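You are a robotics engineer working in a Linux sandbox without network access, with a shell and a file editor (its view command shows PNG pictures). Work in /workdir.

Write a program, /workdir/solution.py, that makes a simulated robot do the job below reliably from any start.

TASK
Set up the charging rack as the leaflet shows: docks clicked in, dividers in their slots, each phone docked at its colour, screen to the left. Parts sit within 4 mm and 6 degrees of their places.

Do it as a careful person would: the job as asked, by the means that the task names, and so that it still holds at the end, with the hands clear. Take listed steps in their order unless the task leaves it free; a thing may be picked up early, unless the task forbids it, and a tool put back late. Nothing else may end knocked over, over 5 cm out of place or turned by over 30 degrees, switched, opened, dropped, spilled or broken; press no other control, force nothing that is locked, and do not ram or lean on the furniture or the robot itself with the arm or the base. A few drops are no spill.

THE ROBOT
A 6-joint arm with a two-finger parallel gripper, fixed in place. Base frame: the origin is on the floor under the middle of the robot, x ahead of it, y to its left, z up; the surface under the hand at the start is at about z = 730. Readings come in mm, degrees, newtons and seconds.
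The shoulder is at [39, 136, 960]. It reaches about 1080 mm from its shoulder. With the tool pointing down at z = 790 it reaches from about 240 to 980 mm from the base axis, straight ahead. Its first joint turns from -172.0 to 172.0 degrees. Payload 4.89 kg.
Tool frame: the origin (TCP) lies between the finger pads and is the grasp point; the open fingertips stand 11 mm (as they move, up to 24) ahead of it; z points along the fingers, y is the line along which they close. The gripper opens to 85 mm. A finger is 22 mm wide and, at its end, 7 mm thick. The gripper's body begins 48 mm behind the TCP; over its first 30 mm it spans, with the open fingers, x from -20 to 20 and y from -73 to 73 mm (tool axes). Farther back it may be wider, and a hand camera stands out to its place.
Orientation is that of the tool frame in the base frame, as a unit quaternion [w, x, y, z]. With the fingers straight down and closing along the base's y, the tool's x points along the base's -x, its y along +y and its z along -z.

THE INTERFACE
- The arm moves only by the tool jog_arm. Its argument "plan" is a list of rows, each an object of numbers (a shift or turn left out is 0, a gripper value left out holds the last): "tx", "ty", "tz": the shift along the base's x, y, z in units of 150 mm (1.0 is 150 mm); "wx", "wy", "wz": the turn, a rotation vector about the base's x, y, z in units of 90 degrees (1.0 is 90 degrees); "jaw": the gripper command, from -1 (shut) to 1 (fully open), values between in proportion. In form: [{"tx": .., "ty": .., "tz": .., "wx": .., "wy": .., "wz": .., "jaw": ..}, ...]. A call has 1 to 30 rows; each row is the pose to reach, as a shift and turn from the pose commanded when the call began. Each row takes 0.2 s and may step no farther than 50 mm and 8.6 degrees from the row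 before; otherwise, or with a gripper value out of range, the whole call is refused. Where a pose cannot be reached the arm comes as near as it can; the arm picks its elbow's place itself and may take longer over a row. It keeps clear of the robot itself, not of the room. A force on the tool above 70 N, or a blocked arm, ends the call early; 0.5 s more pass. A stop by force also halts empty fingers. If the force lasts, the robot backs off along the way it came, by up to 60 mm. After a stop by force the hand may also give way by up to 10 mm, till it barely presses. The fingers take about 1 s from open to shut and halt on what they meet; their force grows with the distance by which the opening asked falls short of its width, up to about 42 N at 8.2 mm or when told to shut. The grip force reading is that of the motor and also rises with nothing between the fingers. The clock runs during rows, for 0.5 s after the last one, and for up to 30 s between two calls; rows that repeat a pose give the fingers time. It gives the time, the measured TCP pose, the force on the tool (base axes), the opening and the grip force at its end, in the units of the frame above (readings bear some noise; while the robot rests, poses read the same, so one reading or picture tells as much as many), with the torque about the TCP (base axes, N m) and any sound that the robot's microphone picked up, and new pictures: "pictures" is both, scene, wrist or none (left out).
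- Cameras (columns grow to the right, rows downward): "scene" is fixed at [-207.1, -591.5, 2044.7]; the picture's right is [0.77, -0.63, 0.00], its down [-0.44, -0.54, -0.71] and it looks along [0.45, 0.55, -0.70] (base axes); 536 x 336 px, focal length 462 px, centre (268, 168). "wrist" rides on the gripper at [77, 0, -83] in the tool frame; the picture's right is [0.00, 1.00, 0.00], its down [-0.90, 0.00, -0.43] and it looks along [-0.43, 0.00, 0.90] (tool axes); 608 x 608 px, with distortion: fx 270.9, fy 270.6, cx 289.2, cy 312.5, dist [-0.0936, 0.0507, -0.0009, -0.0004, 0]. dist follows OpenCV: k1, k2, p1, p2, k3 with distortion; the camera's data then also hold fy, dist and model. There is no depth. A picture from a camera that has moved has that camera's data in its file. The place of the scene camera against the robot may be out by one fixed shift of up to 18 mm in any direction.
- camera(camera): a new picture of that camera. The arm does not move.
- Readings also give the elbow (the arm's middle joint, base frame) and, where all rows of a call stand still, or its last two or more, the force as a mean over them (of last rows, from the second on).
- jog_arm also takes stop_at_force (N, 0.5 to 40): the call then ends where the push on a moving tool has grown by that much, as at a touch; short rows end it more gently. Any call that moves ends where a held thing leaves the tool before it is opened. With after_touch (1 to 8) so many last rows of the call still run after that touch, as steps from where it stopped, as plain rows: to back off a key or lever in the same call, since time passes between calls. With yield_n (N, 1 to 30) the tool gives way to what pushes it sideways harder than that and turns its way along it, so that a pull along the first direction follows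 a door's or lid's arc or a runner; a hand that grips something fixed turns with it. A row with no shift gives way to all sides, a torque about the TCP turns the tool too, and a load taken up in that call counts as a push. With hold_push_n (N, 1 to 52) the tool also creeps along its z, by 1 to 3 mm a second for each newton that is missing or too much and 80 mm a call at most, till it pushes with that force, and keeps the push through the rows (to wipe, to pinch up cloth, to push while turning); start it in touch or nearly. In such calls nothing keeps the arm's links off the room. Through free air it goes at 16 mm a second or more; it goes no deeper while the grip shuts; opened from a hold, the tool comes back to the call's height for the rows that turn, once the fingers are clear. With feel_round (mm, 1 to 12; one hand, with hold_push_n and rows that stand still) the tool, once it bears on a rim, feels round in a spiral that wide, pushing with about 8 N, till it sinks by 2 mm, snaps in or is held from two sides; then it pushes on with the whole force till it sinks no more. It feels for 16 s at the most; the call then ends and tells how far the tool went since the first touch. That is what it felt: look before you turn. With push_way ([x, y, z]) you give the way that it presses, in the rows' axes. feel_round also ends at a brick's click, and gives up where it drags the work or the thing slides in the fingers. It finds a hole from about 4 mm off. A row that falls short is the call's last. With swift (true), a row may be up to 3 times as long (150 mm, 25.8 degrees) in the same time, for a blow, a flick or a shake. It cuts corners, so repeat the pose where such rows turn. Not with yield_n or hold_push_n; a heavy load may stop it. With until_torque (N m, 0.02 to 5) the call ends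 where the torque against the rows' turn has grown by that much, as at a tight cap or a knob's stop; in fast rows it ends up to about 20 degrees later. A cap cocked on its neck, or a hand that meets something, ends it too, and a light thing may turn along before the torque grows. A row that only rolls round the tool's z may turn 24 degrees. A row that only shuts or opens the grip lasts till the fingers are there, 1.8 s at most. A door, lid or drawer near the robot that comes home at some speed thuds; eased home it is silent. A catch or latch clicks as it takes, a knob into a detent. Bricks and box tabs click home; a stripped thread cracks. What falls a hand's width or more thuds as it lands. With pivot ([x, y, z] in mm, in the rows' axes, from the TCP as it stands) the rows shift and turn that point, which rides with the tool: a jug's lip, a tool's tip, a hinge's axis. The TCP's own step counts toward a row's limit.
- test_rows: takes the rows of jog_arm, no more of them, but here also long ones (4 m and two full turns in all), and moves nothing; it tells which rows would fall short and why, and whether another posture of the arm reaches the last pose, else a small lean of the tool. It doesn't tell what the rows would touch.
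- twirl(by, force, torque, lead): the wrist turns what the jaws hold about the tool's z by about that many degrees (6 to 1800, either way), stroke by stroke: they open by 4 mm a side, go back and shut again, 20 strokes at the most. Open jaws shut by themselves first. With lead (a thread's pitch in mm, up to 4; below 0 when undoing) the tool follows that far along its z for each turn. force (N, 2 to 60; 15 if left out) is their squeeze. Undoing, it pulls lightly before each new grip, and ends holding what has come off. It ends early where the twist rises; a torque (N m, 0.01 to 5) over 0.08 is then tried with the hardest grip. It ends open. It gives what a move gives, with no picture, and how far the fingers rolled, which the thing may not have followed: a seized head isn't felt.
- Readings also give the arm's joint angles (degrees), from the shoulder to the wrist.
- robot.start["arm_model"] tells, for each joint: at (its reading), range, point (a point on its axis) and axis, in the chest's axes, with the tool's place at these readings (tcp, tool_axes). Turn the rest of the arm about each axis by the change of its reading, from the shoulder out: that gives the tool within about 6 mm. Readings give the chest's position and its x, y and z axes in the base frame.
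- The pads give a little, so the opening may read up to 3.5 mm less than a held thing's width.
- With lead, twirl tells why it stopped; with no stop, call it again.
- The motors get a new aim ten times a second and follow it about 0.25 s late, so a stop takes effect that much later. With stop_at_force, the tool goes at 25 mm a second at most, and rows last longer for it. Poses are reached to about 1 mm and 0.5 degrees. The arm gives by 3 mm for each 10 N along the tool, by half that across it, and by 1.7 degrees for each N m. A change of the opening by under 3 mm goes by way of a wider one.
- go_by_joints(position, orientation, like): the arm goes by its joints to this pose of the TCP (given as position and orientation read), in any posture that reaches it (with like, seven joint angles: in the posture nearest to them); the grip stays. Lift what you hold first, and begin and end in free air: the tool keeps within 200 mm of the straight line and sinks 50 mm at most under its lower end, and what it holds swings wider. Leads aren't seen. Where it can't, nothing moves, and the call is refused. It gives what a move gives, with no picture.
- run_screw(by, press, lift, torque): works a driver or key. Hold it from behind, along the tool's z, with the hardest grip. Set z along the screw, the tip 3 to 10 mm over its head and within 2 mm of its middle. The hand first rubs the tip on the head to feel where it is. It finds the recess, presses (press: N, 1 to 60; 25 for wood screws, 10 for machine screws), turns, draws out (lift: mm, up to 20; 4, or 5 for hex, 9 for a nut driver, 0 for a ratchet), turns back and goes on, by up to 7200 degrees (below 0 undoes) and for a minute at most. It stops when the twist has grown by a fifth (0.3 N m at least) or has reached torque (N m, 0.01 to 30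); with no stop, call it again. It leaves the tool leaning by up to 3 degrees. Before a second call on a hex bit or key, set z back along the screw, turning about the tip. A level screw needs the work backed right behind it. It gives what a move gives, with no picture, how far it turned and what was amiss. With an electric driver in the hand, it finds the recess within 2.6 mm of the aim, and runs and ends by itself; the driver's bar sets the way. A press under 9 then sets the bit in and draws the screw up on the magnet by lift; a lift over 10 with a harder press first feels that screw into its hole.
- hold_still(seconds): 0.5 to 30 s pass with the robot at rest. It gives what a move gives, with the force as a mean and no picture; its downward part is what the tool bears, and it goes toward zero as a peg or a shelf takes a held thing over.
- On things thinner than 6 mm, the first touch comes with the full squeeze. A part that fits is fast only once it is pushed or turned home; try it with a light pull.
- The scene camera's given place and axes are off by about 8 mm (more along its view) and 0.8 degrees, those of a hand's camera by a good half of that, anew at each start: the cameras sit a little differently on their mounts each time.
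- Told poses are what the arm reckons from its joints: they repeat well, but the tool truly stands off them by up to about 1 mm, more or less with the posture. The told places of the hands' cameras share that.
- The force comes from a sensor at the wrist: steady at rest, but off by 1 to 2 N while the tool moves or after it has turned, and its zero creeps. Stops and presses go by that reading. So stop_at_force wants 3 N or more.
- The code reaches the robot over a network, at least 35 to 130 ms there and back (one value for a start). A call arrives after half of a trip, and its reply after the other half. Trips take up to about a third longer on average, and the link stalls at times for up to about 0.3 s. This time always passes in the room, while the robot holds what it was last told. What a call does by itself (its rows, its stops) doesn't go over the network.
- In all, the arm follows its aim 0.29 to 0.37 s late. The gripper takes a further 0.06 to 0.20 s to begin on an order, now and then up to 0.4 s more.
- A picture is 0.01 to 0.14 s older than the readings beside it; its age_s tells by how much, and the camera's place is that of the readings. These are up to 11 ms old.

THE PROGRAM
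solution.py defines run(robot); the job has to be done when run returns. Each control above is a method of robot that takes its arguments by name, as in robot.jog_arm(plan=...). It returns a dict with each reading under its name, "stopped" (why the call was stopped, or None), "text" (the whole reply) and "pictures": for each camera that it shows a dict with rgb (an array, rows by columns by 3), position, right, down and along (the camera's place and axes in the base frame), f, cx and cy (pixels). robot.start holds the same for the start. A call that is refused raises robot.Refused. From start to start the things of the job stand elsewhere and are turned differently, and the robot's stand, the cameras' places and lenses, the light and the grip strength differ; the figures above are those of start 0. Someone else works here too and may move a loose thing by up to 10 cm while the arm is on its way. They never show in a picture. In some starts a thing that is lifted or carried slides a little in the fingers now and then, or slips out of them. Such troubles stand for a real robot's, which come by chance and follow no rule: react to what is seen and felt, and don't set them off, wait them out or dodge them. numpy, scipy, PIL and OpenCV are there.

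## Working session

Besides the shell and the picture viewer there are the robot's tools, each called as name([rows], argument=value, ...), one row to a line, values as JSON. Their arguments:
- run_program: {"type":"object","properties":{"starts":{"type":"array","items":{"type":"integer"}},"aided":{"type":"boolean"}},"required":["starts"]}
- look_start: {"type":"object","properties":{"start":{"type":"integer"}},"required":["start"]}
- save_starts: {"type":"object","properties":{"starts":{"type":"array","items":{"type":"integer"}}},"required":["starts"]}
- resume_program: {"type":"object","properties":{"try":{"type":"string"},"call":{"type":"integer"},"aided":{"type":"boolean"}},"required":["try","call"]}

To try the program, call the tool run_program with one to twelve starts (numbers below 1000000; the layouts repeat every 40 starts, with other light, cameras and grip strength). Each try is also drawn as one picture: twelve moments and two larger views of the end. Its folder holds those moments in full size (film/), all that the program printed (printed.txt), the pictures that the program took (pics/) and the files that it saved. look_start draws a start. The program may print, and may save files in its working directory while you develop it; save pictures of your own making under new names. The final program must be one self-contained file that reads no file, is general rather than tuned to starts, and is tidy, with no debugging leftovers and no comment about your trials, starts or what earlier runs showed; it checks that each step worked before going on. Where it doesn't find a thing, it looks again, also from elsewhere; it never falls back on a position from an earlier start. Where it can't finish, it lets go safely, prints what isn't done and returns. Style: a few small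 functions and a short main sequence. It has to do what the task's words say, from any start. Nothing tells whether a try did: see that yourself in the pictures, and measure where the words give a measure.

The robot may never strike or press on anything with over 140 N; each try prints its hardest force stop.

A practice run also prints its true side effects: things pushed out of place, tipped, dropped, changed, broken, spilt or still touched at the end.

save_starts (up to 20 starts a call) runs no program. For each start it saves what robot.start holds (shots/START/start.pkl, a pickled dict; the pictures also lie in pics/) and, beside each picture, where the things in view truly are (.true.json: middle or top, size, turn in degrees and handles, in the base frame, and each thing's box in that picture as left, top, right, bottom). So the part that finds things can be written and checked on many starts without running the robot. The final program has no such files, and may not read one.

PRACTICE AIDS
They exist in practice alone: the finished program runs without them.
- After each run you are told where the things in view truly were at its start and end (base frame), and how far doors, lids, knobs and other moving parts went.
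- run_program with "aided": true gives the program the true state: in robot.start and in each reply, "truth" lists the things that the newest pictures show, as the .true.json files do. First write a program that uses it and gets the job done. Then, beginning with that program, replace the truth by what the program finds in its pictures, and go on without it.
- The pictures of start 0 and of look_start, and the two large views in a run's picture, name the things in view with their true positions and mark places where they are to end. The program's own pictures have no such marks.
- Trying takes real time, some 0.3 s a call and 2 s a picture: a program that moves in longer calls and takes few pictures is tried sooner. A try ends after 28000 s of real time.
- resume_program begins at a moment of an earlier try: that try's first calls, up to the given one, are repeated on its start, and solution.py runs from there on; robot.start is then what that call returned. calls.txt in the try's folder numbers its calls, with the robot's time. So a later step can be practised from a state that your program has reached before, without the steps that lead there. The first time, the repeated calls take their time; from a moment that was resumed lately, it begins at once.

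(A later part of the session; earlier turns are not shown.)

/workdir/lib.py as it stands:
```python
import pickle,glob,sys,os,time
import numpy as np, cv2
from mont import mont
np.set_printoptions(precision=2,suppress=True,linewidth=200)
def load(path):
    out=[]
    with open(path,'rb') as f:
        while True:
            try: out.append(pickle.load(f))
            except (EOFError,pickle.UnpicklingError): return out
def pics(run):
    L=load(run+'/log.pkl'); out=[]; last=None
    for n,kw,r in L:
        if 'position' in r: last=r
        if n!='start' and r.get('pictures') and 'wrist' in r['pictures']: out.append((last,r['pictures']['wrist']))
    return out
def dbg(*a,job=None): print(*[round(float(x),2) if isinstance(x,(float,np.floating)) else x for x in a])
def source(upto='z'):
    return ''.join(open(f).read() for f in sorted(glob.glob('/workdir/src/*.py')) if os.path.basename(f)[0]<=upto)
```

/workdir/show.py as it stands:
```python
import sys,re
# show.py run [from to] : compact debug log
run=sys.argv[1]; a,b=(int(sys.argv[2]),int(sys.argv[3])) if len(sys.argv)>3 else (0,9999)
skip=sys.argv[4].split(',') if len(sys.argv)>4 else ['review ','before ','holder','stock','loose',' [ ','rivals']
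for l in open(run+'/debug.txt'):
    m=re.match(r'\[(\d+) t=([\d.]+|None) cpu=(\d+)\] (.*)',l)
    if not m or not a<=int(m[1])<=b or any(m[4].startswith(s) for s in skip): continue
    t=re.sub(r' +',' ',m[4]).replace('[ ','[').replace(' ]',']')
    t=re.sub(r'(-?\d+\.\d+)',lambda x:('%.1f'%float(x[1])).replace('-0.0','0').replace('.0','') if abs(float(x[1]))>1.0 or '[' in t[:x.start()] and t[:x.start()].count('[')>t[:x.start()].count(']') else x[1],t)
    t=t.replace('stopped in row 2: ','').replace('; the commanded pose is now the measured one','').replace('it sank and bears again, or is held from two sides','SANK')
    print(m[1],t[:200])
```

```bash
cd /workdir && cat src/d_see.py
```

```text
# ---------------------------------------------------------------- finding things

class Evidence:
    """What the views show beyond the things that are known."""

    def __init__(self, views, known):
        self.layers = []
        for view in views:
            depth, paint = view.expected(known)
            before = np.take_along_axis(view.like, paint.astype(int)[None], 0)
            gain = np.tanh((view.like - before) / 3)
            gain[PAINTS.index("glass")] *= 0.3
            self.layers.append((view, depth, gain))

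    def gains(self, points, paints):
        """For each view: which points it shows, and how much better the paints suit them."""
        for view, depth, gain in self.layers:
            pixels = view.pixels(points)
            seen = view.inside(pixels)
            u, v = np.moveaxis(np.where(seen[..., None], pixels + 0.5, 0).astype(int), -1, 0)
            seen &= norm(points - view.eye, axis=-1) < depth[v, u] + 2
            yield view, seen, gain[paints, v, u]

    def weigh(self, shape, poses):
        """For each pose of the shape: the pixels that speak for it less those against it,
        and the pixels that have a say."""
        spots, areas, paints = shape.spots
        points, areas = mapped(poses, spots), areas @ np.swapaxes(poses[:, :3, :3], 1, 2)
        net, voting = 0.0, 0.0
        for view, seen, gain in self.gains(points, paints):
            back = view.eye - points
            size = seen * np.maximum((areas * back).sum(-1), 0) / norm(back, axis=-1) ** 3 * view.focal.prod()
            net, voting = net + (size * gain).sum(-1), voting + (size * (0.8 * np.abs(gain) + 0.2)).sum(-1)
        return net, voting

    def seeds(self, shape, heights, around, radius, count):
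        """Separate points near `around` where the views agree on the shape's paint."""
        span = np.arange(-radius, radius + 1, 5.0)
        grid = np.stack(np.meshgrid(span + around[0], span + around[1], heights, indexing="ij"), -1)
        votes = [(seen * gain, seen) for _, seen, gain in self.gains(grid, shape.paints[0])]
        score = sum(vote for vote, _ in votes) / (sum(seen for _, seen in votes) + 0.5)
        score = ndimage.gaussian_filter(score, (shape.size.max() / 60,) * 2 + (0,))
        peaks = (score == ndimage.maximum_filter(score, (9, 9, 99))) & (score > 0.1)
        return grid[peaks][np.argsort(-score[peaks])[:count]]

    def climb(self, shape, poses, spread, keep=1, rounds=14, brood=20):
        """The best thing that small random steps from the `keep` best of `poses` lead to."""
        chance = np.random.default_rng(0)
        poses = np.array(poses)
        poses = poses[np.argsort(-self.weigh(shape, poses)[0])[:keep]]
        for scale in np.geomspace(1, 0.1, rounds):
            steps = chance.normal(size=(brood, len(poses), 6)) * spread * scale
            steps *= chance.random(steps.shape) < 0.6
            steps[0] = 0
            trials = stepped(poses, steps)
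            if spread[2]:
                trials = above_table(shape, trials)
            score = self.weigh(shape, trials.reshape(-1, 4, 4))[0].reshape(brood, -1)
            poses = trials[score.argmax(0), np.arange(len(poses))]
        return Thing(shape, poses[score.max(0).argmax()])

    def worth(self, thing):
        return self.weigh(thing.shape, thing.pose[None])[0][0]

    def support(self, thing):
        """From 1, where all its pixels speak for the thing, to -1, where all speak against it."""
        net, voting = self.weigh(thing.shape, thing.pose[None])
        return net[0] / (voting[0] + 50)


def stepped(poses, steps):
    """The poses, turned about their own places and shifted; both in the base's axes."""
    moved = turn(*np.moveaxis(steps[..., 3:], -1, 0)) @ poses
    moved[..., :3, 3] = place(poses) + steps[..., :3]
    return moved


def above_table(shape, poses):
    """The poses, raised where the shape would sink into the table."""
    poses[..., 2, 3] += np.maximum(TABLE - mapped(poses, shape.corners)[..., 2].min(-1), 0)
    return poses


def outline(view, thing, others):
    """The visible points of the thing's outline, their outward directions and their paints."""
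    points, a, b, index = thing.shape.edges
    radius, paints = thing.shape.rounded * (index == 0), thing.shape.paints[index]
    points, a, b = mapped(thing.pose, points), a @ thing.pose[:3, :3].T, b @ thing.pose[:3, :3].T
    back = view.eye - points
    outward = unit(np.cross(np.cross(a, b), back))
    outward *= np.sign((outward * (a + b)).sum(1))[:, None]
    keep = (a * back).sum(1) * (b * back).sum(1) < 0
    points, outward = (points + radius[:, None] * outward)[keep], outward[keep]
    own = thing.solids[int(thing.shape.rounded > 0):]
    seen = view.sees(points, np.concatenate([others, own])) & view.sees(points + 1.5 * outward, others)
    return points[seen], outward[seen], np.cross(a, b)[keep][seen], paints[keep][seen]


def match_edges(view, thing, others, span):
    """Finds the thing's outline in the picture, up to `span` mm from where it is expected.
    Gives the points in the thing's frame, their pixels and the edges' normals there."""
    points, outward, along, paints = outline(view, thing, others)
    at = view.pixels(points)
    tangent = unit(view.pixels(points + along) - at)
    normal = view.pixels(points + outward) - at
    normal -= tangent * (normal * tangent).sum(1)[:, None]
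    reach = np.clip(span * norm(normal, axis=1), 1.5, 14)[:, None]
    normal = unit(normal)
    ticks = np.arange(-17, 17.1, 0.5)
    lines = (at[:, None] + ticks[:, None] * normal[:, None])[None] + np.multiply.outer([-1, 0, 1], tangent)[:, :, None]
    v, u = lines[..., 1], lines[..., 0]
    colour = np.stack([ndimage.map_coordinates(view.image[..., k], [v, u], order=1).mean(0) for k in range(3)], -1)
    own = ndimage.map_coordinates(view.like, [np.broadcast_to(paints[:, None], u[1].shape), v[1], u[1]], order=1)
    slope = norm(ndimage.gaussian_filter1d(colour, 1.5, axis=1, order=1), axis=2)
    leaves = np.clip((np.roll(own, 4, axis=1) - np.roll(own, -4, axis=1)) / 3, 0.02, 1)
    peak = (slope >= np.roll(slope, 1, axis=1)) & (slope > np.roll(slope, -1, axis=1)) & (np.abs(ticks) <= reach)
    score = peak * np.sqrt(slope) * leaves * np.exp(-(ticks / reach) ** 2)
    best, rows = score.argmax(1), np.arange(len(points))
    low, top, high = (slope[rows, best + k] for k in (-1, 0, 1))
    offset = ticks[best] + 0.25 * (low - high) / np.minimum(low - 2 * top + high, -1e-6)
    found = (score[rows, best] > 0.2) & (top > 2.5)
    return mapped(inv(thing.pose), points[found]), (at + offset[:, None] * normal)[found], normal[found], len(points)


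def misfits(view, pose, match):
    points, pixels, normals, _ = match
    return ((view.pixels(mapped(pose, points)) - pixels) * normals).sum(1)


def softened(errors, scale):
    """Errors whose squares add up to a cost that outliers hardly raise."""
    return np.sign(errors) * np.sqrt(np.log1p((errors / scale) ** 2))


def fit(things, views, known, slack, spans=(4, 2.5, 1.5), frame=None):
    """Moves the things, as one body, onto their edges in the views. `slack` tells how far
    they are likely to be off along and about the axes of `frame`, by default the first's own.
    Gives the share of the outline that matches in the end."""
    frame = things[0].pose if frame is None else frame
    starts, step = [thing.pose for thing in things], np.zeros(6)

    def poses(step):
        return [frame @ nudge(step * slack) @ inv(frame) @ start for start in starts]

    def errors(step):
        moved = poses(step)
        return np.concatenate([misfits(view, moved[k], match) for view, k, match in matches])

    for span in spans:
        matches = [(view, k, match_edges(view, thing, solids_of(set(known) - {thing}), span))
                   for view in views for k, thing in enumerate(things)]
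        trust = np.sqrt(40 / (40 + len(errors(step))))
        step = least_squares(lambda step: np.r_[trust * softened(errors(step), 0.25 * span + 0.3), step], step).x
        for thing, pose in zip(things, poses(step)):
            thing.pose = pose
    return (np.abs(errors(step)) < 1).sum() / (sum(match[3] for _, _, match in matches) + 3)


def calibrate(rack, views, known):
    """Fits the rack's pose together with the camera's seat on the hand, and gives the latter."""
    start, step = rack.pose, np.zeros(12)

    def errors(step):
        rack.pose = start @ nudge(step[:6] * [9, 9, 9, 0.2, 0.2, 3])
        for view in views:
            view.pose = view.told @ nudge(step[6:] * [5, 5, 5, 0.5, 0.5, 0.5])
        return np.concatenate([misfits(view, rack.pose, match) for view, match in zip(views, matches)])

    for spans in ((6, 3, 2), None, None):
        matches = []
        for view in views:
            seen = Thing(RACK, rack.pose)
            if spans:
                seen = Evidence([view], []).climb(RACK, [rack.pose], (8, 8, 0, 0, 0, 1))
                fit([seen], [view], known, [5, 5, 5, 0.5, 0.5, 1], spans)
            matches.append(match_edges(view, seen, solids_of(set(known) - {rack}), 1.5))
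        step = least_squares(lambda step: np.r_[softened(errors(step), 3 if spans else 0.7), step], step).x
        left = errors(step)
    dbg('calibrated', step[6:] * [5, 5, 5, 0.5, 0.5, 0.5], step_of(rack.pose), np.median(np.abs(left)), len(left))
    return inv(views[0].told) @ views[0].pose


def standing(evidence, shape, height, spins, around):
    """Likely things of this shape that stand flat, with their origin at `height`."""
    offsets = list(itertools.product((-20, 20), range(-90, 91, 30), [0]))
    return [evidence.climb(shape, [shift(*seed) @ turn(z=spin) @ shift(*offset)
                                   for spin in spins for offset in offsets], (12, 12, 0, 0, 0, 6), keep=2)
            for seed in evidence.seeds(shape, [height], around, 450, 8)]


def find_rack(view):
    """The rack, or None."""
    evidence = Evidence([view], [])
    found = standing(evidence, RACK, TABLE + 21, range(-30, 31, 15), place(view.tool) + [100, 0, 0])
    rack = max(found, key=evidence.support, default=None)
    if rack is None or evidence.support(rack) < 0.45:
        return None
    dbg('rack', evidence.support(rack))
    return rack if fit([rack], [view], [], [8, 8, 8, 0.5, 0.5, 3], (8, 5, 3, 2)) > 0.3 else None


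def read_labels(views, rack):
    """The phones' shapes in the order of the rack's colour labels, from the left."""
    labels = mapped(rack.pose, place(RACK.boxes[-6:]))
    paints = np.array([[phone.paints[0]] for phone in PHONES])
    match = sum(seen * gain for _, seen, gain in Evidence(views, []).gains(labels, paints))
    return [PHONES[k] for k in linear_sum_assignment(match.T, maximize=True)[1]]


def find_holder(views, known, shape, around):
    """The holder of this shape, or None."""
    evidence = Evidence(views, known)

    def merit(holder):
        parts = [[evidence.support(Thing(part, holder.pose @ spot)) for spot in shape.places] for part in shape.parts]
        return min(evidence.support(holder), np.max(parts, axis=1).mean())

    found = standing(evidence, shape, TABLE + 18, range(0, 180, 15), around)
    holder = max(found, key=merit, default=None)
    dbg('holder', np.array(sorted(map(merit, found)))[::-1])
    if holder is None or merit(holder) < 0.25:
        return None
    dbg('holder', step_of(holder.pose)[[0,1,5]])
    fit([holder], views, known, [4, 8, 0.3, 0.1, 0.1, 2], (10, 6, 3, 2))
    dbg('holder', step_of(holder.pose)[[0,1,5]])
    return holder


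def stock(views, known, holder):
    """The parts that stand in a holder. They all face one way; the holder's frame is turned to it."""
    evidence = Evidence(views, known)
    options = [(pose, [max((Thing(shape, pose @ spot, holder) for shape in holder.shape.parts), key=evidence.worth)
                       for spot in holder.shape.places]) for pose in holder.pose @ turn(z=[0, 180])]
    dbg('stock', [round(sum(map(evidence.worth, parts))) for _, parts in options])
    holder.pose, parts = max(options, key=lambda option: sum(map(evidence.worth, option[1])))
    dbg('stock', *[PAINTS[part.shape.paints[0]][0] + '%.1f' % evidence.support(part) for part in parts])
    parts = [part for part in parts if evidence.support(part) > 0.1]
    fit([holder, *parts], views, [*known, *parts], [3, 3, 0.3, 0.1, 0.1, 1.5])
    return parts


def follow_holder(views, known, group):
    """Moves a holder and the parts in it to where the views show them."""
    evidence, holder = Evidence(views, set(known) - set(group)), group[0]
    span = range(-120, 121, 20)
    poses = [shift(x, y) @ holder.pose @ turn(z=spin) for x in span for y in span for spin in (-30, -15, 0, 15, 30)]
    starts = [thing.pose for thing in group]
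    options = []
    for pose in (holder.pose, evidence.climb(holder.shape, poses, (12, 12, 0, 0, 0, 6), keep=3).pose):
        for thing, start in zip(group, starts):
            thing.pose = pose @ inv(starts[0]) @ start
        fit([holder], views, known, [4, 6, 0.1, 0.05, 0.05, 2], (10, 6, 3, 2))
        options.append(holder.pose @ inv(starts[0]))
    move = max([np.eye(4), *options], key=lambda move: sum(
        evidence.worth(Thing(thing.shape, move @ start)) for thing, start in zip(group, starts)))
    for thing, start in zip(group, starts):
        thing.pose = move @ start
    dbg('followed', step_of(inv(starts[0]) @ holder.pose))


def levelled(shape, pose):
    """The pose, tipped so that one of its axes is upright, and on the table if it is nearly there."""
    axis = np.abs(pose[2, :3]).argmax()
    tip = Rotation.align_vectors([UP], [pose[:3, axis] * np.sign(pose[2, axis])])[0]
    pose = placed_at(turn(*tip.as_rotvec(degrees=True)) @ pose, place(pose))
    height = mapped(pose, shape.corners)[:, 2].min() - TABLE
    return shift(z=-height) @ pose if height < 7 else pose


def fit_loose(part, views, known, tilt):
    """Fits a part that lies about; `tilt` tells how far it may be turned unless it lies level."""
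    level = np.abs(part.pose[2, :3]).max() > 0.9999
    slack = [3, 3, 0.3, 0.03, 0.03, 4] if level else [2, 2, 2, tilt, tilt, tilt]
    return fit([part], views, known, slack, frame=shift(*place(part.pose)))


def find_loose(views, known, shape, around, radius, hints):
    """The likeliest part of this shape: one of `hints` or one that lies about. None if there is none."""
    evidence = Evidence(views, known)
    chance = np.random.default_rng(1)
    found = []
    for seed in evidence.seeds(shape, TABLE + np.array([5, 15, 30, 50]), around, radius, 3):
        steps = np.c_[chance.normal(size=(1200, 3)) * shape.size.max() / [7, 7, 14],
                      Rotation.random(1200, rng=chance).as_rotvec(degrees=True)]
        found.append(evidence.climb(shape, above_table(shape, stepped(shift(*seed), steps)), (5, 5, 3, 12, 12, 12), 10))
    best = max([*hints, *found], key=lambda part: evidence.worth(part) * (1.2 if part in hints else 1))
    dbg('loose', evidence.support(best), evidence.worth(best), np.array([evidence.support(f) for f in found]), np.array([evidence.worth(f) for f in found]))
    if evidence.support(best) < 0.4:
        return None
    if best in hints:
        return best
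    merits = {}
    for flip in shape.flips:
        free = evidence.climb(shape, above_table(shape, np.array([best.pose @ flip] * 3)), (3, 3, 2, 8, 8, 8), 3)
        for rival, bonus in ((Thing(shape, levelled(shape, free.pose)), 1.15), (free, 1.0)):
            merits[rival] = bonus * fit_loose(rival, views, known, 6) * evidence.worth(rival)
    dbg('rivals', np.array(list(merits.values())).round())
    return max(merits, key=merits.get)


def find_leaflets(views, known, around):
    """The leaflets, which lean back on their stands."""
    span = range(-720, 721, 40)
    poses = [shift(around[0] + x, around[1] + y, TABLE) @ turn(y=28) for x in span for y in span if abs(x) < 450]
    leaflets = []
    for _ in range(2):
        evidence = Evidence(views, known + leaflets)
        foot = evidence.climb(LEAFLET_FOOT, poses, (20, 20, 0, 0, 0, 3), keep=4)
        if evidence.support(foot) > 0.4:
            leaflets.append(Thing(LEAFLET, foot.pose))
            fit(leaflets[-1:], views, known, [8, 8, 0.1, 0.02, 0.1, 1], (12, 8, 5, 3), shift(*place(foot.pose)))
    return leaflets


def refit_held(view, part, known):
    """Corrects the pose of the upright held part if it has clearly shifted or turned between the pads."""
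    before, foot = part.pose, shift(z=-part.shape.size[2] / 2)
    across = np.abs(view.tool[:3, 1] @ before[:3, :3]).round()
    slack = np.r_[(1 - across) * [2.5, 2.5, 0.3], across * 4] + 0.1
    share = fit([part], [view], known, slack, (5, 3, 1.5), before @ foot)
    off = step_of(inv(before @ foot) @ part.pose @ foot)
    dbg('held', share, off)
    if share < 0.4 or (norm(off[:2]) < 2.5 and norm(off[3:]) < 4):
        part.pose = before


def support_of(views, thing, known):
    return Evidence(views, set(known) - {thing}).support(thing)
```

run_program(starts=[161,162,179,166], aided=true)

```text
start 161: the program ran to its end; ended at 558 s after 188 calls; force stops 0; side effects: none; picture: runs/012_start161/film.png
truly, at the start (base frame, mm): black divider middle [470.0, -94.0, 766.0], turned 14.0 degrees; black divider middle [501.0, -87.0, 766.0], turned 14.0 degrees; black divider middle [532.0, -79.0, 766.0], turned 14.0 degrees; black divider middle [563.0, -72.0, 766.0], turned 14.0 degrees; black divider middle [594.0, -64.0, 766.0], turned 14.0 degrees; black divider middle [625.0, -56.0, 766.0], turned 14.0 degrees; black divider middle [656.0, -49.0, 766.0], turned 14.0 degrees; small red phone middle [582.0, 530.0, 796.0], turned -5.0 degrees; small blue phone middle [457.0, 540.0, 796.0], turned -5.0 degrees; small green phone middle [666.0, 523.0, 796.0], turned -5.0 degrees; small yellow phone middle [499.0, 536.0, 796.0], turned -5.0 degrees; small white phone middle [624.0, 526.0, 796.0], turned -5.0 degrees; small purple phone middle [541.0, 533.0, 796.0], turned -5.0 degrees; white dock middle [621.0, 437.0, 747.0], turned 83.0 degrees; white dock middle [701.0, 290.0, 756.0], turned -100.0 degrees; white dock middle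 [692.0, 241.0, 756.0], turned -100.0 degrees
truly, at the end (base frame, mm): black divider middle [501.0, -87.0, 766.0], turned 14.0 degrees; black divider middle [532.0, -79.0, 766.0], turned 14.0 degrees; black divider middle [563.0, -72.0, 766.0], turned 14.0 degrees; black divider middle [594.0, -64.0, 766.0], turned 14.0 degrees; black divider middle [625.0, -56.0, 766.0], turned 14.0 degrees; black divider middle [656.0, -49.0, 766.0], turned 14.0 degrees; small red phone middle [582.0, 530.0, 796.0], turned -5.0 degrees; small blue phone middle [457.0, 540.0, 796.0], turned -5.0 degrees; small green phone middle [666.0, 523.0, 796.0], turned -5.0 degrees; small yellow phone middle [499.0, 536.0, 796.0], turned -5.0 degrees; small white phone middle [624.0, 526.0, 796.0], turned -5.0 degrees; small purple phone middle [541.0, 533.0, 796.0], turned -5.0 degrees; white dock middle [632.0, 465.0, 739.0], turned 72.0 degrees; white dock middle [580.0, 345.0, 759.0], turned -90.0 degrees; white dock middle [580.0, 295.0, 759.0], turned -90.0 degrees; wooden phone holder middle [561.0, 531.0, 739.0], turned -5.0 degrees
Looking again: the dock does not go in
Looking again: no dock can be grasped
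Looking again: no dock can be grasped
Looking again: no dock can be grasped
Looking again: no dock can be grasped
Stopped because no dock can be grasped. Not in the rack: 1 x dock, 7 x divider, 1 x red phone, 1 x blue phone, 1 x green phone, 1 x yellow phone, 1 x white phone, 1 x purple phone

start 162: the program ran to its end; ended at 756 s after 349 calls; force stops 0; side effects: none; picture: runs/012_start162/film.png
truly, at the start (base frame, mm): black divider middle [561.0, 21.0, 766.0], turned 0.0 degrees; black divider middle [593.0, 22.0, 766.0], turned 0.0 degrees; black divider middle [625.0, 22.0, 766.0], turned 0.0 degrees; black divider middle [657.0, 22.0, 766.0], turned 0.0 degrees; black divider middle [689.0, 22.0, 766.0], turned 0.0 degrees; black divider middle [721.0, 22.0, 766.0], turned 0.0 degrees; black divider middle [753.0, 22.0, 766.0], turned 0.0 degrees; small red phone middle [799.0, 585.0, 796.0], turned 21.0 degrees; small blue phone middle [682.0, 539.0, 796.0], turned 21.0 degrees; small green phone middle [877.0, 616.0, 796.0], turned 21.0 degrees; small yellow phone middle [721.0, 554.0, 796.0], turned 21.0 degrees; small white phone middle [838.0, 600.0, 796.0], turned 21.0 degrees; small purple phone middle [760.0, 570.0, 796.0], turned 21.0 degrees; white dock middle [821.0, 403.0, 748.0], turned -40.0 degrees; white dock middle [808.0, 313.0, 756.0], turned -82.0 degrees; white dock middle [815.0, 264.0, 756.0], turned -82.0 degrees
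truly, at the end (base frame, mm): black divider middle [680.0, 120.0, 770.0], turned 90.0 degrees; black divider middle [680.0, 171.0, 770.0], turned 90.0 degrees; black divider middle [680.0, 220.0, 770.0], turned 90.0 degrees; black divider middle [680.0, 270.0, 770.0], turned 90.0 degrees; black divider middle [680.0, 320.0, 770.0], turned 90.0 degrees; black divider middle [680.0, 370.0, 770.0], turned 90.0 degrees; black divider middle [680.0, 421.0, 770.0], turned 90.0 degrees; small red phone middle [680.0, 395.0, 820.0], turned -90.0 degrees; small blue phone middle [680.0, 345.0, 820.0], turned -90.0 degrees; small green phone middle [680.0, 295.0, 820.0], turned -90.0 degrees; small yellow phone middle [680.0, 245.0, 820.0], turned -90.0 degrees; small white phone middle [680.0, 195.0, 820.0], turned -90.0 degrees; small purple phone middle [680.0, 145.0, 820.0], turned -90.0 degrees; white dock middle [680.0, 395.0, 759.0], turned -90.0 degrees; white dock middle [680.0, 295.0, 759.0], turned -90.0 degrees; white dock middle [680.0, 245.0, 759.0], turned -90.0 degrees
The rack is set up.

start 179: the program ran to its end; ended at 1871 s after 721 calls; force stops 0; side effects: none; picture: runs/012_start179/film.png
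truly, at the start (base frame, mm): black divider middle [724.0, 14.0, 766.0], turned -1.0 degrees; black divider middle [756.0, 14.0, 766.0], turned -1.0 degrees; black divider middle [788.0, 13.0, 766.0], turned -1.0 degrees; black divider middle [820.0, 13.0, 766.0], turned -1.0 degrees; black divider middle [852.0, 13.0, 766.0], turned -1.0 degrees; black divider middle [884.0, 12.0, 766.0], turned -1.0 degrees; black divider middle [916.0, 12.0, 766.0], turned -1.0 degrees; small red phone middle [837.0, 540.0, 796.0], turned 5.0 degrees; small blue phone middle [711.0, 528.0, 796.0], turned 5.0 degrees; small green phone middle [920.0, 548.0, 796.0], turned 5.0 degrees; small yellow phone middle [753.0, 532.0, 796.0], turned 5.0 degrees; small white phone middle [879.0, 544.0, 796.0], turned 5.0 degrees; small purple phone middle [795.0, 536.0, 796.0], turned 5.0 degrees; white dock middle [882.0, 445.0, 747.0], turned 127.0 degrees; white dock middle [837.0, 328.0, 756.0], turned -95.0 degrees; white dock middle [833.0, 278.0, 756.0], turned -95.0 degrees
truly, at the end (base frame, mm): black divider middle [729.0, 420.0, 776.0], turned 90.0 degrees; black divider middle [730.0, 370.0, 770.0], turned 90.0 degrees; black divider middle [730.0, 321.0, 770.0], turned 90.0 degrees; black divider middle [730.0, 271.0, 770.0], turned 90.0 degrees; black divider middle [730.0, 169.0, 770.0], turned 90.0 degrees; black divider middle [730.0, 119.0, 770.0], turned 90.0 degrees; small red phone middle [730.0, 395.0, 820.0], turned -90.0 degrees; small blue phone middle [730.0, 342.0, 826.0], turned -90.0 degrees; small green phone middle [734.0, 261.0, 805.0], turned -94.0 degrees; small yellow phone middle [735.0, 263.0, 814.0], turned 86.0 degrees; small white phone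 middle [730.0, 191.0, 812.0], turned -90.0 degrees; small purple phone middle [627.0, 165.0, 747.0], turned 180.0 degrees; white dock middle [730.0, 395.0, 759.0], turned 90.0 degrees; white dock middle [730.0, 295.0, 759.0], turned -90.0 degrees; white dock middle [730.0, 245.0, 759.0], turned -90.0 degrees; white dock middle [730.0, 195.0, 759.0], turned -89.0 degrees
Looking again: the dock is not in the fingers
Looking again: the dock is not in the fingers
Looking again: the blue phone does not go in
Looking again: no divider can be grasped
Looking again: no divider can be grasped
Looking again: no divider can be grasped
Stopped because no divider can be grasped. Not in the rack: 2 x divider, 1 x green phone, 1 x white phone, 1 x purple phone

start 166: the program ran to its end; ended at 451 s after 136 calls; force stops 0; side effects: none; picture: runs/012_start166/film.png
truly, at the start (base frame, mm): black divider middle [592.0, 58.0, 766.0], turned -9.0 degrees; black divider middle [624.0, 53.0, 766.0], turned -9.0 degrees; black divider middle [655.0, 48.0, 766.0], turned -9.0 degrees; black divider middle [687.0, 43.0, 766.0], turned -9.0 degrees; black divider middle [719.0, 38.0, 766.0], turned -9.0 degrees; black divider middle [750.0, 34.0, 766.0], turned -9.0 degrees; black divider middle [782.0, 29.0, 766.0], turned -9.0 degrees; small red phone middle [661.0, 636.0, 796.0], turned 31.0 degrees; small blue phone middle [553.0, 572.0, 796.0], turned 31.0 degrees; small green phone middle [734.0, 679.0, 796.0], turned 31.0 degrees; small yellow phone middle [589.0, 594.0, 796.0], turned 31.0 degrees; small white phone middle [697.0, 658.0, 796.0], turned 31.0 degrees; small purple phone middle [625.0, 615.0, 796.0], turned 31.0 degrees; white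 dock middle [861.0, 621.0, 739.0], turned -120.0 degrees; white dock middle [837.0, 506.0, 756.0], turned -93.0 degrees; white dock middle [835.0, 456.0, 756.0], turned -93.0 degrees
truly, at the end (base frame, mm): black divider middle [592.0, 58.0, 766.0], turned -9.0 degrees; black divider middle [624.0, 53.0, 766.0], turned -9.0 degrees; black divider middle [655.0, 48.0, 766.0], turned -9.0 degrees; black divider middle [687.0, 43.0, 766.0], turned -9.0 degrees; black divider middle [719.0, 38.0, 766.0], turned -9.0 degrees; black divider middle [750.0, 34.0, 766.0], turned -9.0 degrees; black divider middle [782.0, 29.0, 766.0], turned -9.0 degrees; small red phone middle [661.0, 636.0, 796.0], turned 31.0 degrees; small blue phone middle [553.0, 572.0, 796.0], turned 31.0 degrees; small green phone middle [734.0, 679.0, 796.0], turned 31.0 degrees; small yellow phone middle [589.0, 594.0, 796.0], turned 31.0 degrees; small white phone middle [697.0, 658.0, 796.0], turned 31.0 degrees; small purple phone middle [625.0, 615.0, 796.0], turned 31.0 degrees; white dock middle [861.0, 621.0, 739.0], turned -120.0 degrees; white dock middle [837.0, 506.0, 756.0], turned -93.0 degrees; white dock middle [835.0, 456.0, 756.0], turned -93.0 degrees
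Looking again: the dock has moved
Looking again: the dock has moved
Looking again: the dock has moved
Looking again: the dock has moved
Looking again: the dock has moved
Stopped because the dock has moved. Not in the rack: 5 x dock, 7 x divider, 1 x red phone, 1 x blue phone, 1 x green phone, 1 x yellow phone, 1 x white phone, 1 x purple phone
```

```bash
cd /workdir && python show.py runs/012_start161 0 200 | cut -c1-220 | tail -60
```

```text
47 felt [-0.6 1.9 -0.1 0.4 0.5 0.1] SANK
48 lowered 20 [-0.4 1.9 -0.1 0.3 0.4 0.1] 
51 lowered 5 [0.5 0.2 -0.1 0.2 -0.2 0.1] 
53 held 0.47 [0. 0.1 0.2 3.4 -0. -0.]
53 at hover 0.72 [580.2 219.6 751.4 0.1 -0.1 -0.2]
55 lowered 6 [-0.3 0 8.8 -0.1 0.1 0.2] 
56 felt [-0.3 1.7 -0.2 0.4 0.5 0.1] SANK
57 lowered 25 [-0.3 1.6 -0.2 0.7 0.5 0.1] 
58 TROUBLE the dock does not go in
60 lowered 6 [-0.3 -0.3 20.8 0.4 -0. 0.1] 
72 reviewed
72 grasp dock [701.7 289.6 760.2] True 18 34 [0. -0. 15.9] [-10 0. 0] [-0.2 0.1 0.1]
74 at pick dock [701.7 288.9 759.3 0 -0.1 169.8] 0.67 0.98
77 gripped 18.1 [-0.1 0. 0.2]
80 lowered 5 [-0.9 -0.1 -0.9 0.2 -0.1 -0.2] 
82 held 0.53 [0.6 0.3 -0.1 -0.1 -2 0]
82 at hover 0.7 [579.9 219.4 751.4 0.1 -0.1 -0.1]
84 lowered 6 [-0.8 -0.6 -0.8 0.5 -0.1 -0.3] snap
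85 lowered 15 [-0.8 -0.6 -0.8 0.3 0.1 -0.3] snap
87 grasp dock [692.8 239.7 759.2] True 18 34 [0. -0. 15.9] [-10.2 0. 0] [-0.1 0.1 0.1]
89 at pick dock [693 239.6 759.2 0 -0.1 169.8] 0.73 0.97
92 gripped 18.1 [-0.1 -0. 0.4]
95 lowered 5 [0 0.5 -1.1 0.5 0.1 0.1] snap
97 held 0.2 [1.1 0.3 0.1 -0.1 -2.4 0.1]
97 at hover 0.68 [580 219 751.4 0.1 -0.1 -0.2]
99 lowered 6 [0.6 0 9 -0.3 0.1 0.2] 
100 felt [-0.9 -0.9 -0.6 0.3 -0.1 0.2] SANK
101 lowered 15 [-0.9 -0.9 -0.6 0.3 -0.1 0.2] snap
103 grasp dock [684.1 190.3 759.1] True 18 34 [0. -0. 15.9] [-10.2 0 0] [-0.2 0.1 0.1]
105 at pick dock [684.3 190 759.2 0 -0.1 169.7] 0.79 0.98
108 gripped 18.1 [-0.5 -0. -0.1]
111 lowered 5 [-0.3 -0.2 -0.7 -0.2 0.3 -0.1] snap
113 held 0.23 [0.4 0.2 0.1 -0.1 -1.8 0]
113 at hover 0.61 [580.2 218.7 751.3 0.1 -0.1 -0.2]
115 lowered 6 [-0.7 -1.3 -0.8 0.2 -0.3 -0.1] snap
116 lowered 15 [-0.7 -1.3 -0.8 0.2 -0.3 -0.2] snap
118 grasp dock [675.4 140.8 759.2] True 18 34 [0. -0. 15.9] [-10.3 0 0] [-0.2 0.1 0.1]
120 at pick dock [675.3 140 759.4 0 -0.1 169.7] 0.88 0.98
123 gripped 18.1 [-1.1 0. -0.4]
126 lowered 5 [0.5 0 -0.5 0.2 -0.2 -0.2] snap
128 held 0.32 [0.5 0.3 0.1 -0.1 -2.5 0.1]
128 at hover 0.57 [580.2 218.9 751.2 0.1 -0.1 -0.2]
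130 lowered 6 [-0.5 -1 -0.7 0 0.2 0.4] snap
131 lowered 15 [-0.5 -1 -0.7 0 0.2 0.4] snap
133 grasp dock [666.4 90.8 759.4] True 18 34 [0. -0. 15.9] [-10.3 0 0] [-0.2 0.1 0.1]
135 at pick dock [666.9 90.9 759.3 0 -0.1 169.7] 0.94 0.98
138 gripped 18.1 [-0.1 0. -0.1]
141 lowered 5 [-0.6 0 -0.3 -0.1 0.2 0] snap
143 held 0.17 [0.2 0.2 0 -0.1 -1.4 0]
143 at hover 0.66 [580.5 218.8 751. 0.1 -0.1 -0.2]
145 lowered 6 [-0.4 -1.3 -0.7 -0.1 0.1 0.2] snap
146 lowered 15 [-0.3 -1.3 -0.7 -0.2 0.1 0.1] snap
148 TROUBLE no dock can be grasped
158 reviewed
158 TROUBLE no dock can be grasped
168 reviewed
168 TROUBLE no dock can be grasped
178 reviewed
178 TROUBLE no dock can be grasped
188 reviewed
```

```bash
cd /workdir && python show.py runs/012_start166 0 200 | cut -c1-220 | tail -50; cat show.py tr.py pv.py kit.py
```

```text
3 rack 0.98
15 calibrated [-1.7 1.6 -3.9 0.5 -0.2 0.1] [680.4 370.4 751.2 0.1 0.1 -0.1] 0.14 2467
15 labels ['red phone', 'blue phone', 'green phone', 'yellow phone', 'white phone', 'purple phone']
33 survey
33 grasp dock [827.4 306.1 760.1] True 18 34 [-0. 0. 14.4] [-3.1 -0. -0.] [-0.1 -0.1 0.1]
35 at pick dock [827.6 305.9 760 -0. 0. -3.1] 0.96 0.98
38 gripped 17.8 [0.1 0. 0]
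41 lowered 5 [-0.2 -0.4 -0.2 -0.1 0.1 0.2] 
43 held 0.65 [0.3 0.1 -0.2 0 2.5 -0.1]
43 at hover 0.94 [680.4 370.2 751.2 0.1 0.1 -0.1]
45 lowered 6 [0 -0.1 -0.7 0.1 -0.1 0.2] snap
46 lowered 15 [0 -0.2 -0.7 0.3 -0.1 0.2] snap
48 grasp dock [565.5 84.6 752.8] False 66 82 [-0. -15.6 0.] [-9.5 0. -0.] [0. 0. 0.]
50 at pick dock [565.5 84.6 752.8 -73.5 -62.2 62.2] 0.0 -0.53
50 TROUBLE the dock has moved
60 followed [0. -0. 0. -0. -0. 0.]
60 followed [9.5 1.4 -0. 0. -0. -0.7]
60 followed [0.1 -0.1 0 0. 0. -0.2]
66 reviewed
66 grasp dock [562.4 66.6 747.9] False 66 82 [-0. -21.6 2.5] [-9.1 -0. -0.] [180. 0. -0.]
68 at pick dock [562.4 66.6 747.9 -64.7 75.9 -75.9] 0.0 -0.36
68 TROUBLE the dock has moved
78 followed [0. -0. 0. -0. -0. 0.]
78 followed [7.8 -1.4 0. 0. -0. -2.5]
78 followed [0.1 -0.2 0 0. 0. 0]
84 reviewed
84 grasp dock [562.2 64.9 748.2] False 66 82 [0. 19.6 2.5] [-9.5 0. -0.] [180. 0. -0.]
86 at pick dock [562.2 64.9 748.2 73.5 62.2 62.2] 0.0 -0.3
86 TROUBLE the dock has moved
96 followed [0. -0. 0. -0. -0. 0.]
96 followed [7.2 0.9 0 -0. -0. 3.1]
96 followed [-0.1 0.2 0 0. 0. 0.1]
102 reviewed
102 grasp dock [355.1 241.5 789.4] False 66 82 [-0. -12 -5.9] [-24 -42.2 29.2] [0. -35. 0.]
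104 at pick dock [355.4 237.5 787.5 -59.2 -55.9 27.2] 0.06 -0.97
104 TROUBLE the dock has moved
114 followed [0. -0. 0. -0. -0. 0.]
114 followed [-22.8 1.1 0 0. 0. -0.3]
114 followed [0. -0. 0. 0. 0. 0.]
118 reviewed
118 grasp dock [235.3 311.5 778.8] True 66 82 [-0. -9.5 9.2] [115.9 -8.3 8.9] [-90.1 -55.1 -0.1]
121 at pick dock [234.6 310.7 778.9 -25.2 60.2 -146.6] 0.11 0.58
121 TROUBLE the dock has moved
132 followed [0. -0. 0. -0. -0. 0.]
132 followed [0.1 -0.2 -0. 0. -0. 0.1]
132 followed [-0.2 -0.1 0 0. 0. -0.1]
136 reviewed
import sys,re
# show.py run [from to] : compact debug log
run=sys.argv[1]; a,b=(int(sys.argv[2]),int(sys.argv[3])) if len(sys.argv)>3 else (0,9999)
skip=sys.argv[4].split(',') if len(sys.argv)>4 else ['review ','before ','holder','stock','loose',' [ ','rivals']
for l in open(run+'/debug.txt'):
    m=re.match(r'\[(\d+) t=([\d.]+|None) cpu=(\d+)\] (.*)',l)
    if not m or not a<=int(m[1])<=b or any(m[4].startswith(s) for s in skip): continue
    t=re.sub(r' +',' ',m[4]).replace('[ ','[').replace(' ]',']')
    t=re.sub(r'(-?\d+\.\d+)',lambda x:('%.1f'%float(x[1])).replace('-0.0','0').replace('.0','') if abs(float(x[1]))>1.0 or '[' in t[:x.start()] and t[:x.start()].count('[')>t[:x.start()].count(']') else x[1],t)
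    t=t.replace('stopped in row 2: ','').replace('; the commanded pose is now the measured one','').replace('it sank and bears again, or is held from two sides','SANK')
    print(m[1],t[:200])
from lib import *
# tr.py run name from to: truth changes of things
run,name=sys.argv[1:3]; a,b=(int(sys.argv[3]),int(sys.argv[4])) if len(sys.argv)>4 else (0,9999)
seen=set()
for n,(c,kw,r) in enumerate(load(run+'/log.pkl')):
    if n>b: break
    for t in r.get('truth') or []:
        k=(t['name'],tuple(np.round(np.array(t['centre'])/4)),round(t['tilt']/5))
        if name in t['name'] and k not in seen:
            seen.add(k)
            if n>=a: print(n,t['name'],t['centre'],t['yaw'],t['tilt'],t['size'])
    if n>=a and r.get('stopped') and 'as was asked' not in r['stopped'] and 'it sank' not in r['stopped']: print(n,'STOP',r['stopped'][:120],r['position'],r['ft_force'])
from kit import *
# pv.py run n n n ... : pictures with the model's outline
R=Run(sys.argv[1]); ims=[]
for n in sys.argv[2:]:
    v=R.view(int(n.rstrip('r'))); T=R.state(int(n.rstrip('r')))[0]
    v.image=np.clip(255*(v.image/255)**0.7,0,255)
    im=draw(v,[] if n.endswith('r') else [t for t in T if t.shape is not LEAFLET],1.2,(60,60,520,440),T)
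    cv2.putText(im,n,(5,20),0,0.6,(0,255,255),2); ims.append(im)
mont(ims,min(3,len(ims)),'tmp/m.png')
import sys; sys.path.insert(0,'/workdir')
from lib import *
exec(compile(source(os.environ.get('UPTO','y')),'SRC','exec'))
def views(run,mount=np.eye(4),which=None):
    a=Arm.__new__(Arm); out=[]
    P=pics(run)
    for last,p in (P if which is None else [P[k] for k in which]):
        a.take(last); out.append(View(p,mount,a.tool,a.gap))
    return out
def draw(view,things,scale=1,crop=None,known=None):
    im=cv2.resize(view.image[...,::-1].astype(np.uint8),None,fx=scale,fy=scale,interpolation=cv2.INTER_CUBIC)
    for t in things:
        p=outline(view,t,solids_of(set(known or things)-{t}))[0]
        for u,v in view.pixels(p): cv2.circle(im,(int(((u+.5)*scale-.5)*16),int(((v+.5)*scale-.5)*16)),10,(255,0,255),-1,cv2.LINE_AA,4)
    return im if crop is None else im[int(crop[1]*scale):int(crop[3]*scale),int(crop[0]*scale):int(crop[2]*scale)]
def around_crop(view,things,point,size=70,out=300,known=None):
    s=out/(2*size); im=draw(view,things,s,known=known); u,v=(view.pixels(np.array(point,float))*s).astype(int)
    im=cv2.copyMakeBorder(im,out,out,out,out,cv2.BORDER_CONSTANT); u=np.clip(u,-out//2,im.shape[1]-2*out+out//2); v=np.clip(v,-out//2,im.shape[0]-2*out+out//2)
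    return im[v+out-out//2:v+out+out//2,u+out-out//2:u+out+out//2]
def classes(v):
    pal=np.array([(150,200,150),(40,90,140),(160,140,130),(255,255,255),(120,120,120),(0,0,0),(60,0,60),(0,0,255),(255,0,0),(0,160,0),(0,255,255),(255,0,160),(0,128,255)],np.uint8)
    c=v.like[:12].argmax(0); c[v.like[:12].max(0)<0]=12; return pal[c]
ALL=[RACK,DOCK,DIVIDER,LEAFLET,*PHONES,*HOLDERS]
def pack(things): return [(ALL.index(t.shape),t.pose) for t in things]
def unpack(rows): return [Thing(ALL[k],p) for k,p in rows]
class Run:
    def __init__(s,name):
        s.dir=name if os.path.isdir(name) else glob.glob('runs/*'+name)[-1]
        s.L=load(s.dir+'/log.pkl'); s.S=load(s.dir+'/state.pkl'); s.reach=Reach(s.L[0][2])
    def arm(s,n):
        a=Arm.__new__(Arm); a.heard=''; a.reach=s.reach
        while 'position' not in s.L[n][2]: n-=1
        a.take(s.L[n][2]); return a
    def state(s,n,tag=None):
        c=[x for x in s.S if x[0]<=n and (tag is None or x[1].startswith(tag))][-1]
        T=[Thing(ALL[k],p) for k,p,b in c[3]]
        for t,(k,p,b) in zip(T,c[3]): t.base=None if b is None else T[b]
        return T,(None if c[4] is None else T[c[4]]),c[2],c[5]
    def view(s,n):
        a=s.arm(n); return View(s.L[n][2]['pictures']['wrist'],s.S[0][2],a.tool,a.gap)
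    def shots(s,a,b): return [n for n in range(a,min(b+1,len(s.L))) if s.L[n][0]=='camera']
    def truth(s,n): return s.L[n][2].get('truth') or []
```

```bash
cd /workdir && python show.py runs/012_start161 0 60 | cut -c1-220; ./py tr.py runs/012_start161 dock 0 72 | tail -30
```

```text
3 rack 0.97
15 calibrated [1.3 4 9.4 -0.3 -0.3 -0.1] [580.4 219.5 751.4 0.1 -0.1 -0.2] 0.13 2320
15 labels ['red phone', 'blue phone', 'green phone', 'yellow phone', 'white phone', 'purple phone']
25 survey
25 grasp dock [621.4 436.3 751.4] True 66 82 [-0. -0. 9.1] [83.2 0. 0.] [89.8 0.1 -0.1]
27 at pick dock [621.3 435.7 751.1 0. -0. -7.2] 0.7 0.7
30 gripped 65.9 [0.6 0. -0.2]
33 lowered 5 [-0.2 -0.4 0 0.1 -0.2 -0.2] 
35 held 0.49 [0 1.8 0.2 8. 0 0]
35 at hover 0.66 [580.2 219.7 751.5 0.1 -0.1 -0.1]
37 lowered 6 [0.2 -0.1 9.1 0.3 0.2 0.1] 
38 felt [-0.3 1.7 0.1 0.5 0.5 0.1] SANK
39 lowered 15 [-0.2 1.7 0.1 0.4 0.5 0.1] 
42 lowered 5 [0.4 0 0.2 0 0.2 0.1] 
44 held 0.5 [-0. 0.4 0.1 3.2 0. -0.]
44 at hover 0.77 [580.1 219.4 751.5 0.1 -0.1 -0.2]
46 lowered 6 [-0.2 0.7 8.8 0.2 -0.2 0.1] 
47 felt [-0.6 1.9 -0.1 0.4 0.5 0.1] SANK
48 lowered 20 [-0.4 1.9 -0.1 0.3 0.4 0.1] 
51 lowered 5 [0.5 0.2 -0.1 0.2 -0.2 0.1] 
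53 held 0.47 [0. 0.1 0.2 3.4 -0. -0.]
53 at hover 0.72 [580.2 219.6 751.4 0.1 -0.1 -0.2]
55 lowered 6 [-0.3 0 8.8 -0.1 0.1 0.2] 
56 felt [-0.3 1.7 -0.2 0.4 0.5 0.1] SANK
57 lowered 25 [-0.3 1.6 -0.2 0.7 0.5 0.1] 
58 TROUBLE the dock does not go in
60 lowered 6 [-0.3 -0.3 20.8 0.4 -0. 0.1] 
0 white dock [621.0, 437.0, 747.0] 83.0 0 [18.0, 66.0, 34.0]
0 white dock [701.0, 290.0, 756.0] -100.0 0 [18.0, 66.0, 34.0]
0 white dock [692.0, 241.0, 756.0] -100.0 0 [18.0, 66.0, 34.0]
5 white dock [684.0, 191.0, 756.0] -100.0 0 [18.0, 66.0, 34.0]
31 white dock [622.0, 437.0, 789.0] 83.0 0 [18.0, 66.0, 34.0]
32 white dock [581.0, 337.0, 802.0] 90.0 1 [18.0, 66.0, 34.0]
33 white dock [581.0, 337.0, 769.0] 90.0 1 [18.0, 66.0, 34.0]
34 white dock [580.0, 337.0, 781.0] 90.0 1 [18.0, 66.0, 34.0]
36 white dock [581.0, 345.0, 776.0] 90.0 7 [18.0, 66.0, 34.0]
37 white dock [581.0, 345.0, 769.0] 90.0 7 [18.0, 66.0, 34.0]
38 white dock [580.0, 346.0, 760.0] 90.0 7 [18.0, 66.0, 34.0]
40 white dock [580.0, 347.0, 801.0] 90.0 7 [18.0, 66.0, 34.0]
41 white dock [581.0, 337.0, 802.0] 90.0 8 [18.0, 66.0, 34.0]
42 white dock [581.0, 337.0, 769.0] 90.0 8 [18.0, 66.0, 34.0]
43 white dock [581.0, 337.0, 781.0] 90.0 8 [18.0, 66.0, 34.0]
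45 white dock [580.0, 345.0, 776.0] 90.0 8 [18.0, 66.0, 34.0]
46 white dock [580.0, 345.0, 769.0] 90.0 8 [18.0, 66.0, 34.0]
47 white dock [580.0, 347.0, 760.0] 90.0 7 [18.0, 66.0, 34.0]
49 white dock [580.0, 347.0, 801.0] 90.0 8 [18.0, 66.0, 34.0]
50 white dock [581.0, 337.0, 803.0] 90.0 8 [18.0, 66.0, 34.0]
59 white dock [621.0, 435.0, 790.0] 83.0 8 [18.0, 66.0, 34.0]
60 white dock [621.0, 436.0, 768.0] 83.0 8 [18.0, 66.0, 34.0]
61 white dock [632.0, 465.0, 739.0] 72.0 90 [18.0, 66.0, 34.0]
```

```bash
cd /workdir && python show.py runs/012_start166 0 50 xx | cut -c1-220 | grep -v '^33 review'; python - <<'E'
import re
for l in open('/workdir/runs/012_start162/debug.txt'):
    pass
print(l)
E
python show.py runs/012_start162 0 400 | cut -c1-150 | grep -E 'grasp|lowered|felt|TROUB' | awk '{$1=$1};1' | tail -42
```

```text
3 rack 0.98
15 calibrated [-1.7 1.6 -3.9 0.5 -0.2 0.1] [680.4 370.4 751.2 0.1 0.1 -0.1] 0.14 2467
15 labels ['red phone', 'blue phone', 'green phone', 'yellow phone', 'white phone', 'purple phone']
25 holder [0.3 0.1 0 -0.2 -0.2 -0.3 -0.3]
25 holder [647.4 628.4 120.7]
25 holder [645 627.6 121.1]
25 holder [0.7 0.6 0.6 0.6 0.6]
25 holder [657.5 61.1 82.8]
25 holder [659.6 60.4 81.7]
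25 holder [0.5 0.3 0.3 0.3 0.3 0.3 -0.2]
25 holder [683.3 43.6 81.7]
25 holder [686.8 44.7 81.3]
25 stock [5826, 3190]
25 stock b-0.0 y0.6 p0.7 r0.5 w0.4 g0.4
25 stock [-1269, -1269]
25 stock w0.1 w-0.2 w-0.4 w-0.5 w-0.1 w0.2
25 stock [5194, 5194]
25 stock b0.6 b0.8 b0.6 b0.7 b0.8 b0.9 b0.6
25 loose 0.96 3396.2 [1 1 0.9] [3396.2 3393.7 827.3]
25 rivals [2947. 2667. 948. 1079. 3687. 3093. 1181. 1271.]
25 loose 0.94 856 [0.9 0.9 0.9] [817.4 856 838.8]
25 rivals [324. 342. 102. 111. 162. 136. 174. 253.]
25 loose 0.94 817.8 [0.9 0.6 0.8] [817.8 389.5 812.1]
25 rivals [135. 141. 121. 107. 91. 171. 56. 137.]
25 loose 0.79 812.1 [0.9 0.6 0.8] [441.7 389.5 812.1]
25 rivals [166. 143. 66. 98. 158. 143. 105. 101.]
25 loose 0.25 184.7 [] []
33 loose 0.89 1490.2 [0.9] [1490.2]
33 rivals [514. 649. 2. 129. 544. 657. 2. 129.]
33 survey
33 grasp dock [827.4 306.1 760.1] True 18 34 [-0. 0. 14.4] [-3.1 -0. -0.] [-0.1 -0.1 0.1]
35 before pick dock [827.4 306.1 760.1 -0. 0. -3.1]
35 at pick dock [827.6 305.9 760 -0. 0. -3.1] 0.96 0.98
38 gripped 17.8 [0.1 0. 0]
41 lowered 5 [-0.2 -0.4 -0.2 -0.1 0.1 0.2] 
43 before hover [680.4 370.4 751.2 0.1 0.1 -0.1]
43 held 0.65 [0.3 0.1 -0.2 0 2.5 -0.1]
43 at hover 0.94 [680.4 370.2 751.2 0.1 0.1 -0.1]
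45 lowered 6 [0 -0.1 -0.7 0.1 -0.1 0.2] snap
46 lowered 15 [0 -0.2 -0.7 0.3 -0.1 0.2] snap
48 grasp dock [565.5 84.6 752.8] False 66 82 [-0. -15.6 0.] [-9.5 0. -0.] [0. 0. 0.]
50 before pick dock [565.5 84.6 752.8 -73.5 -62.2 62.2]
50 at pick dock [565.5 84.6 752.8 -73.5 -62.2 62.2] 0.0 -0.53
50 TROUBLE the dock has moved
[348 t=746.7 cpu=108] reviewed

172 grasp divider [656.9 21.1 764.6] True 4 20 [-0. 0. 33.4] [-90 0 0] [0.1 -0.1 -0.1]
180 lowered 5 [0.6 0.3 0.2 0.2 -0.1 0.1]
184 lowered 6 [0.8 -0.4 -1.2 0.2 -0.3 0]
185 lowered 15 [0.8 -0.4 -1.2 0.2 -0.3 0]
187 grasp divider [624.9 20.9 764.7] True 4 20 [-0. 0. 33.4] [-90 0 0] [0.1 -0.1 -0.1]
195 lowered 5 [0.2 -0.6 -0.2 0.1 -0.1 0]
199 lowered 6 [0.6 0.1 -0.9 0.1 -0.1 0]
200 lowered 15 [0.6 0.1 -0.9 0.1 -0.1 0]
202 grasp divider [592.8 20.4 764.4] True 4 20 [-0. 0. 33.4] [-89.8 0 0] [0.1 -0.1 -0.1]
210 lowered 5 [0.9 0.6 0.5 0.3 0.3 -0.2]
214 lowered 6 [1.3 0.1 10.2 -0.3 -0.1 0.3]
215 felt [2.3 1.2 -1.4 -1.5 0 -0.1] SANK
216 lowered 15 [2.2 1 -1.5 -1.7 -0.2 -0.1]
218 grasp divider [560.4 19.9 764.4] True 4 20 [-0. 0. 33.4] [-89.7 0 0] [0.1 -0.1 -0.1]
226 lowered 5 [0.5 0.3 -0.4 0.1 0 -0.3]
230 lowered 6 [0.8 -0.1 -0.9 0.2 0 0.3]
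231 lowered 15 [0.9 -0.1 -1 0.2 0 0.3]
243 grasp red phone [798.3 584.5 795.9] True 58 74 [0. 1 41.5] [21.6 10 0] [-89.9 10.1 -0.1]
251 lowered 5 [-0.9 -0.2 1 -0.1 0.1 0]
255 lowered 6 [0.2 1.1 -0. 0.1 0 0]
256 lowered 15 [0.3 1.1 0. -0.1 0 0]
258 grasp blue phone [681.1 538.2 796.3] True 9 25 [-0. 0. 48.5] [111.7 -0. 0] [0 -0.1 -0.1]
267 lowered 5 [-0.2 -0.1 0.8 -0.1 -0.1 -0.2]
271 lowered 6 [-0.1 0.3 0.1 -0.1 -0.1 0.4]
272 lowered 15 [-0.1 0.4 0.1 -0.1 -0.1 0.4]
274 grasp green phone [876.3 616 796.2] True 58 74 [0. 2 53.9] [21.8 35 0.] [-89.9 35.1 -0.1]
282 lowered 5 [-0.5 -0.3 1.1 -0.1 0.2 -0.1]
286 lowered 6 [0.3 0.8 -0.1 0.1 -0.4 0.1]
287 lowered 15 [0.4 1.1 -0.2 -0.1 -0. -0.1]
289 grasp yellow phone [720 553.9 796.4] True 9 25 [-0. 0. 48.5] [111.5 -0. 0] [0.1 -0.1 0]
298 lowered 5 [0.8 0.3 0.5 0.2 0 -0.3]
302 lowered 6 [-0.2 0.2 -0.1 0.1 0 0.2]
303 lowered 15 [0.1 0.2 -0.1 0.1 0 0.2]
305 grasp white phone [837 600.4 795.9] True 58 74 [0. 0.5 37.5] [21.9 19.9 0] [-89.9 20 -0.1]
313 lowered 5 [0.6 -0.7 0.6 0.2 -0.2 0.2]
317 lowered 6 [0 0.2 17.1 -0.5 0.1 0.3]
318 felt [-0.1 2 -0. -0.6 0.1 -0.1] SANK
319 lowered 15 [0.2 2.2 -0. -0.6 0 -0.1]
321 grasp purple phone [759 569.4 796.2] True 9 25 [-1.9 0. 57.4] [111.5 5 0.1] [0 4.9 0]
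331 lowered 5 [0.2 -0.4 1.2 -0.2 0.1 0.2]
335 lowered 6 [0.1 -0.2 -0.3 -0.1 -0.1 -0.4]
336 lowered 15 [0.1 -0.2 -0.3 -0.1 -0.1 -0.4]
```

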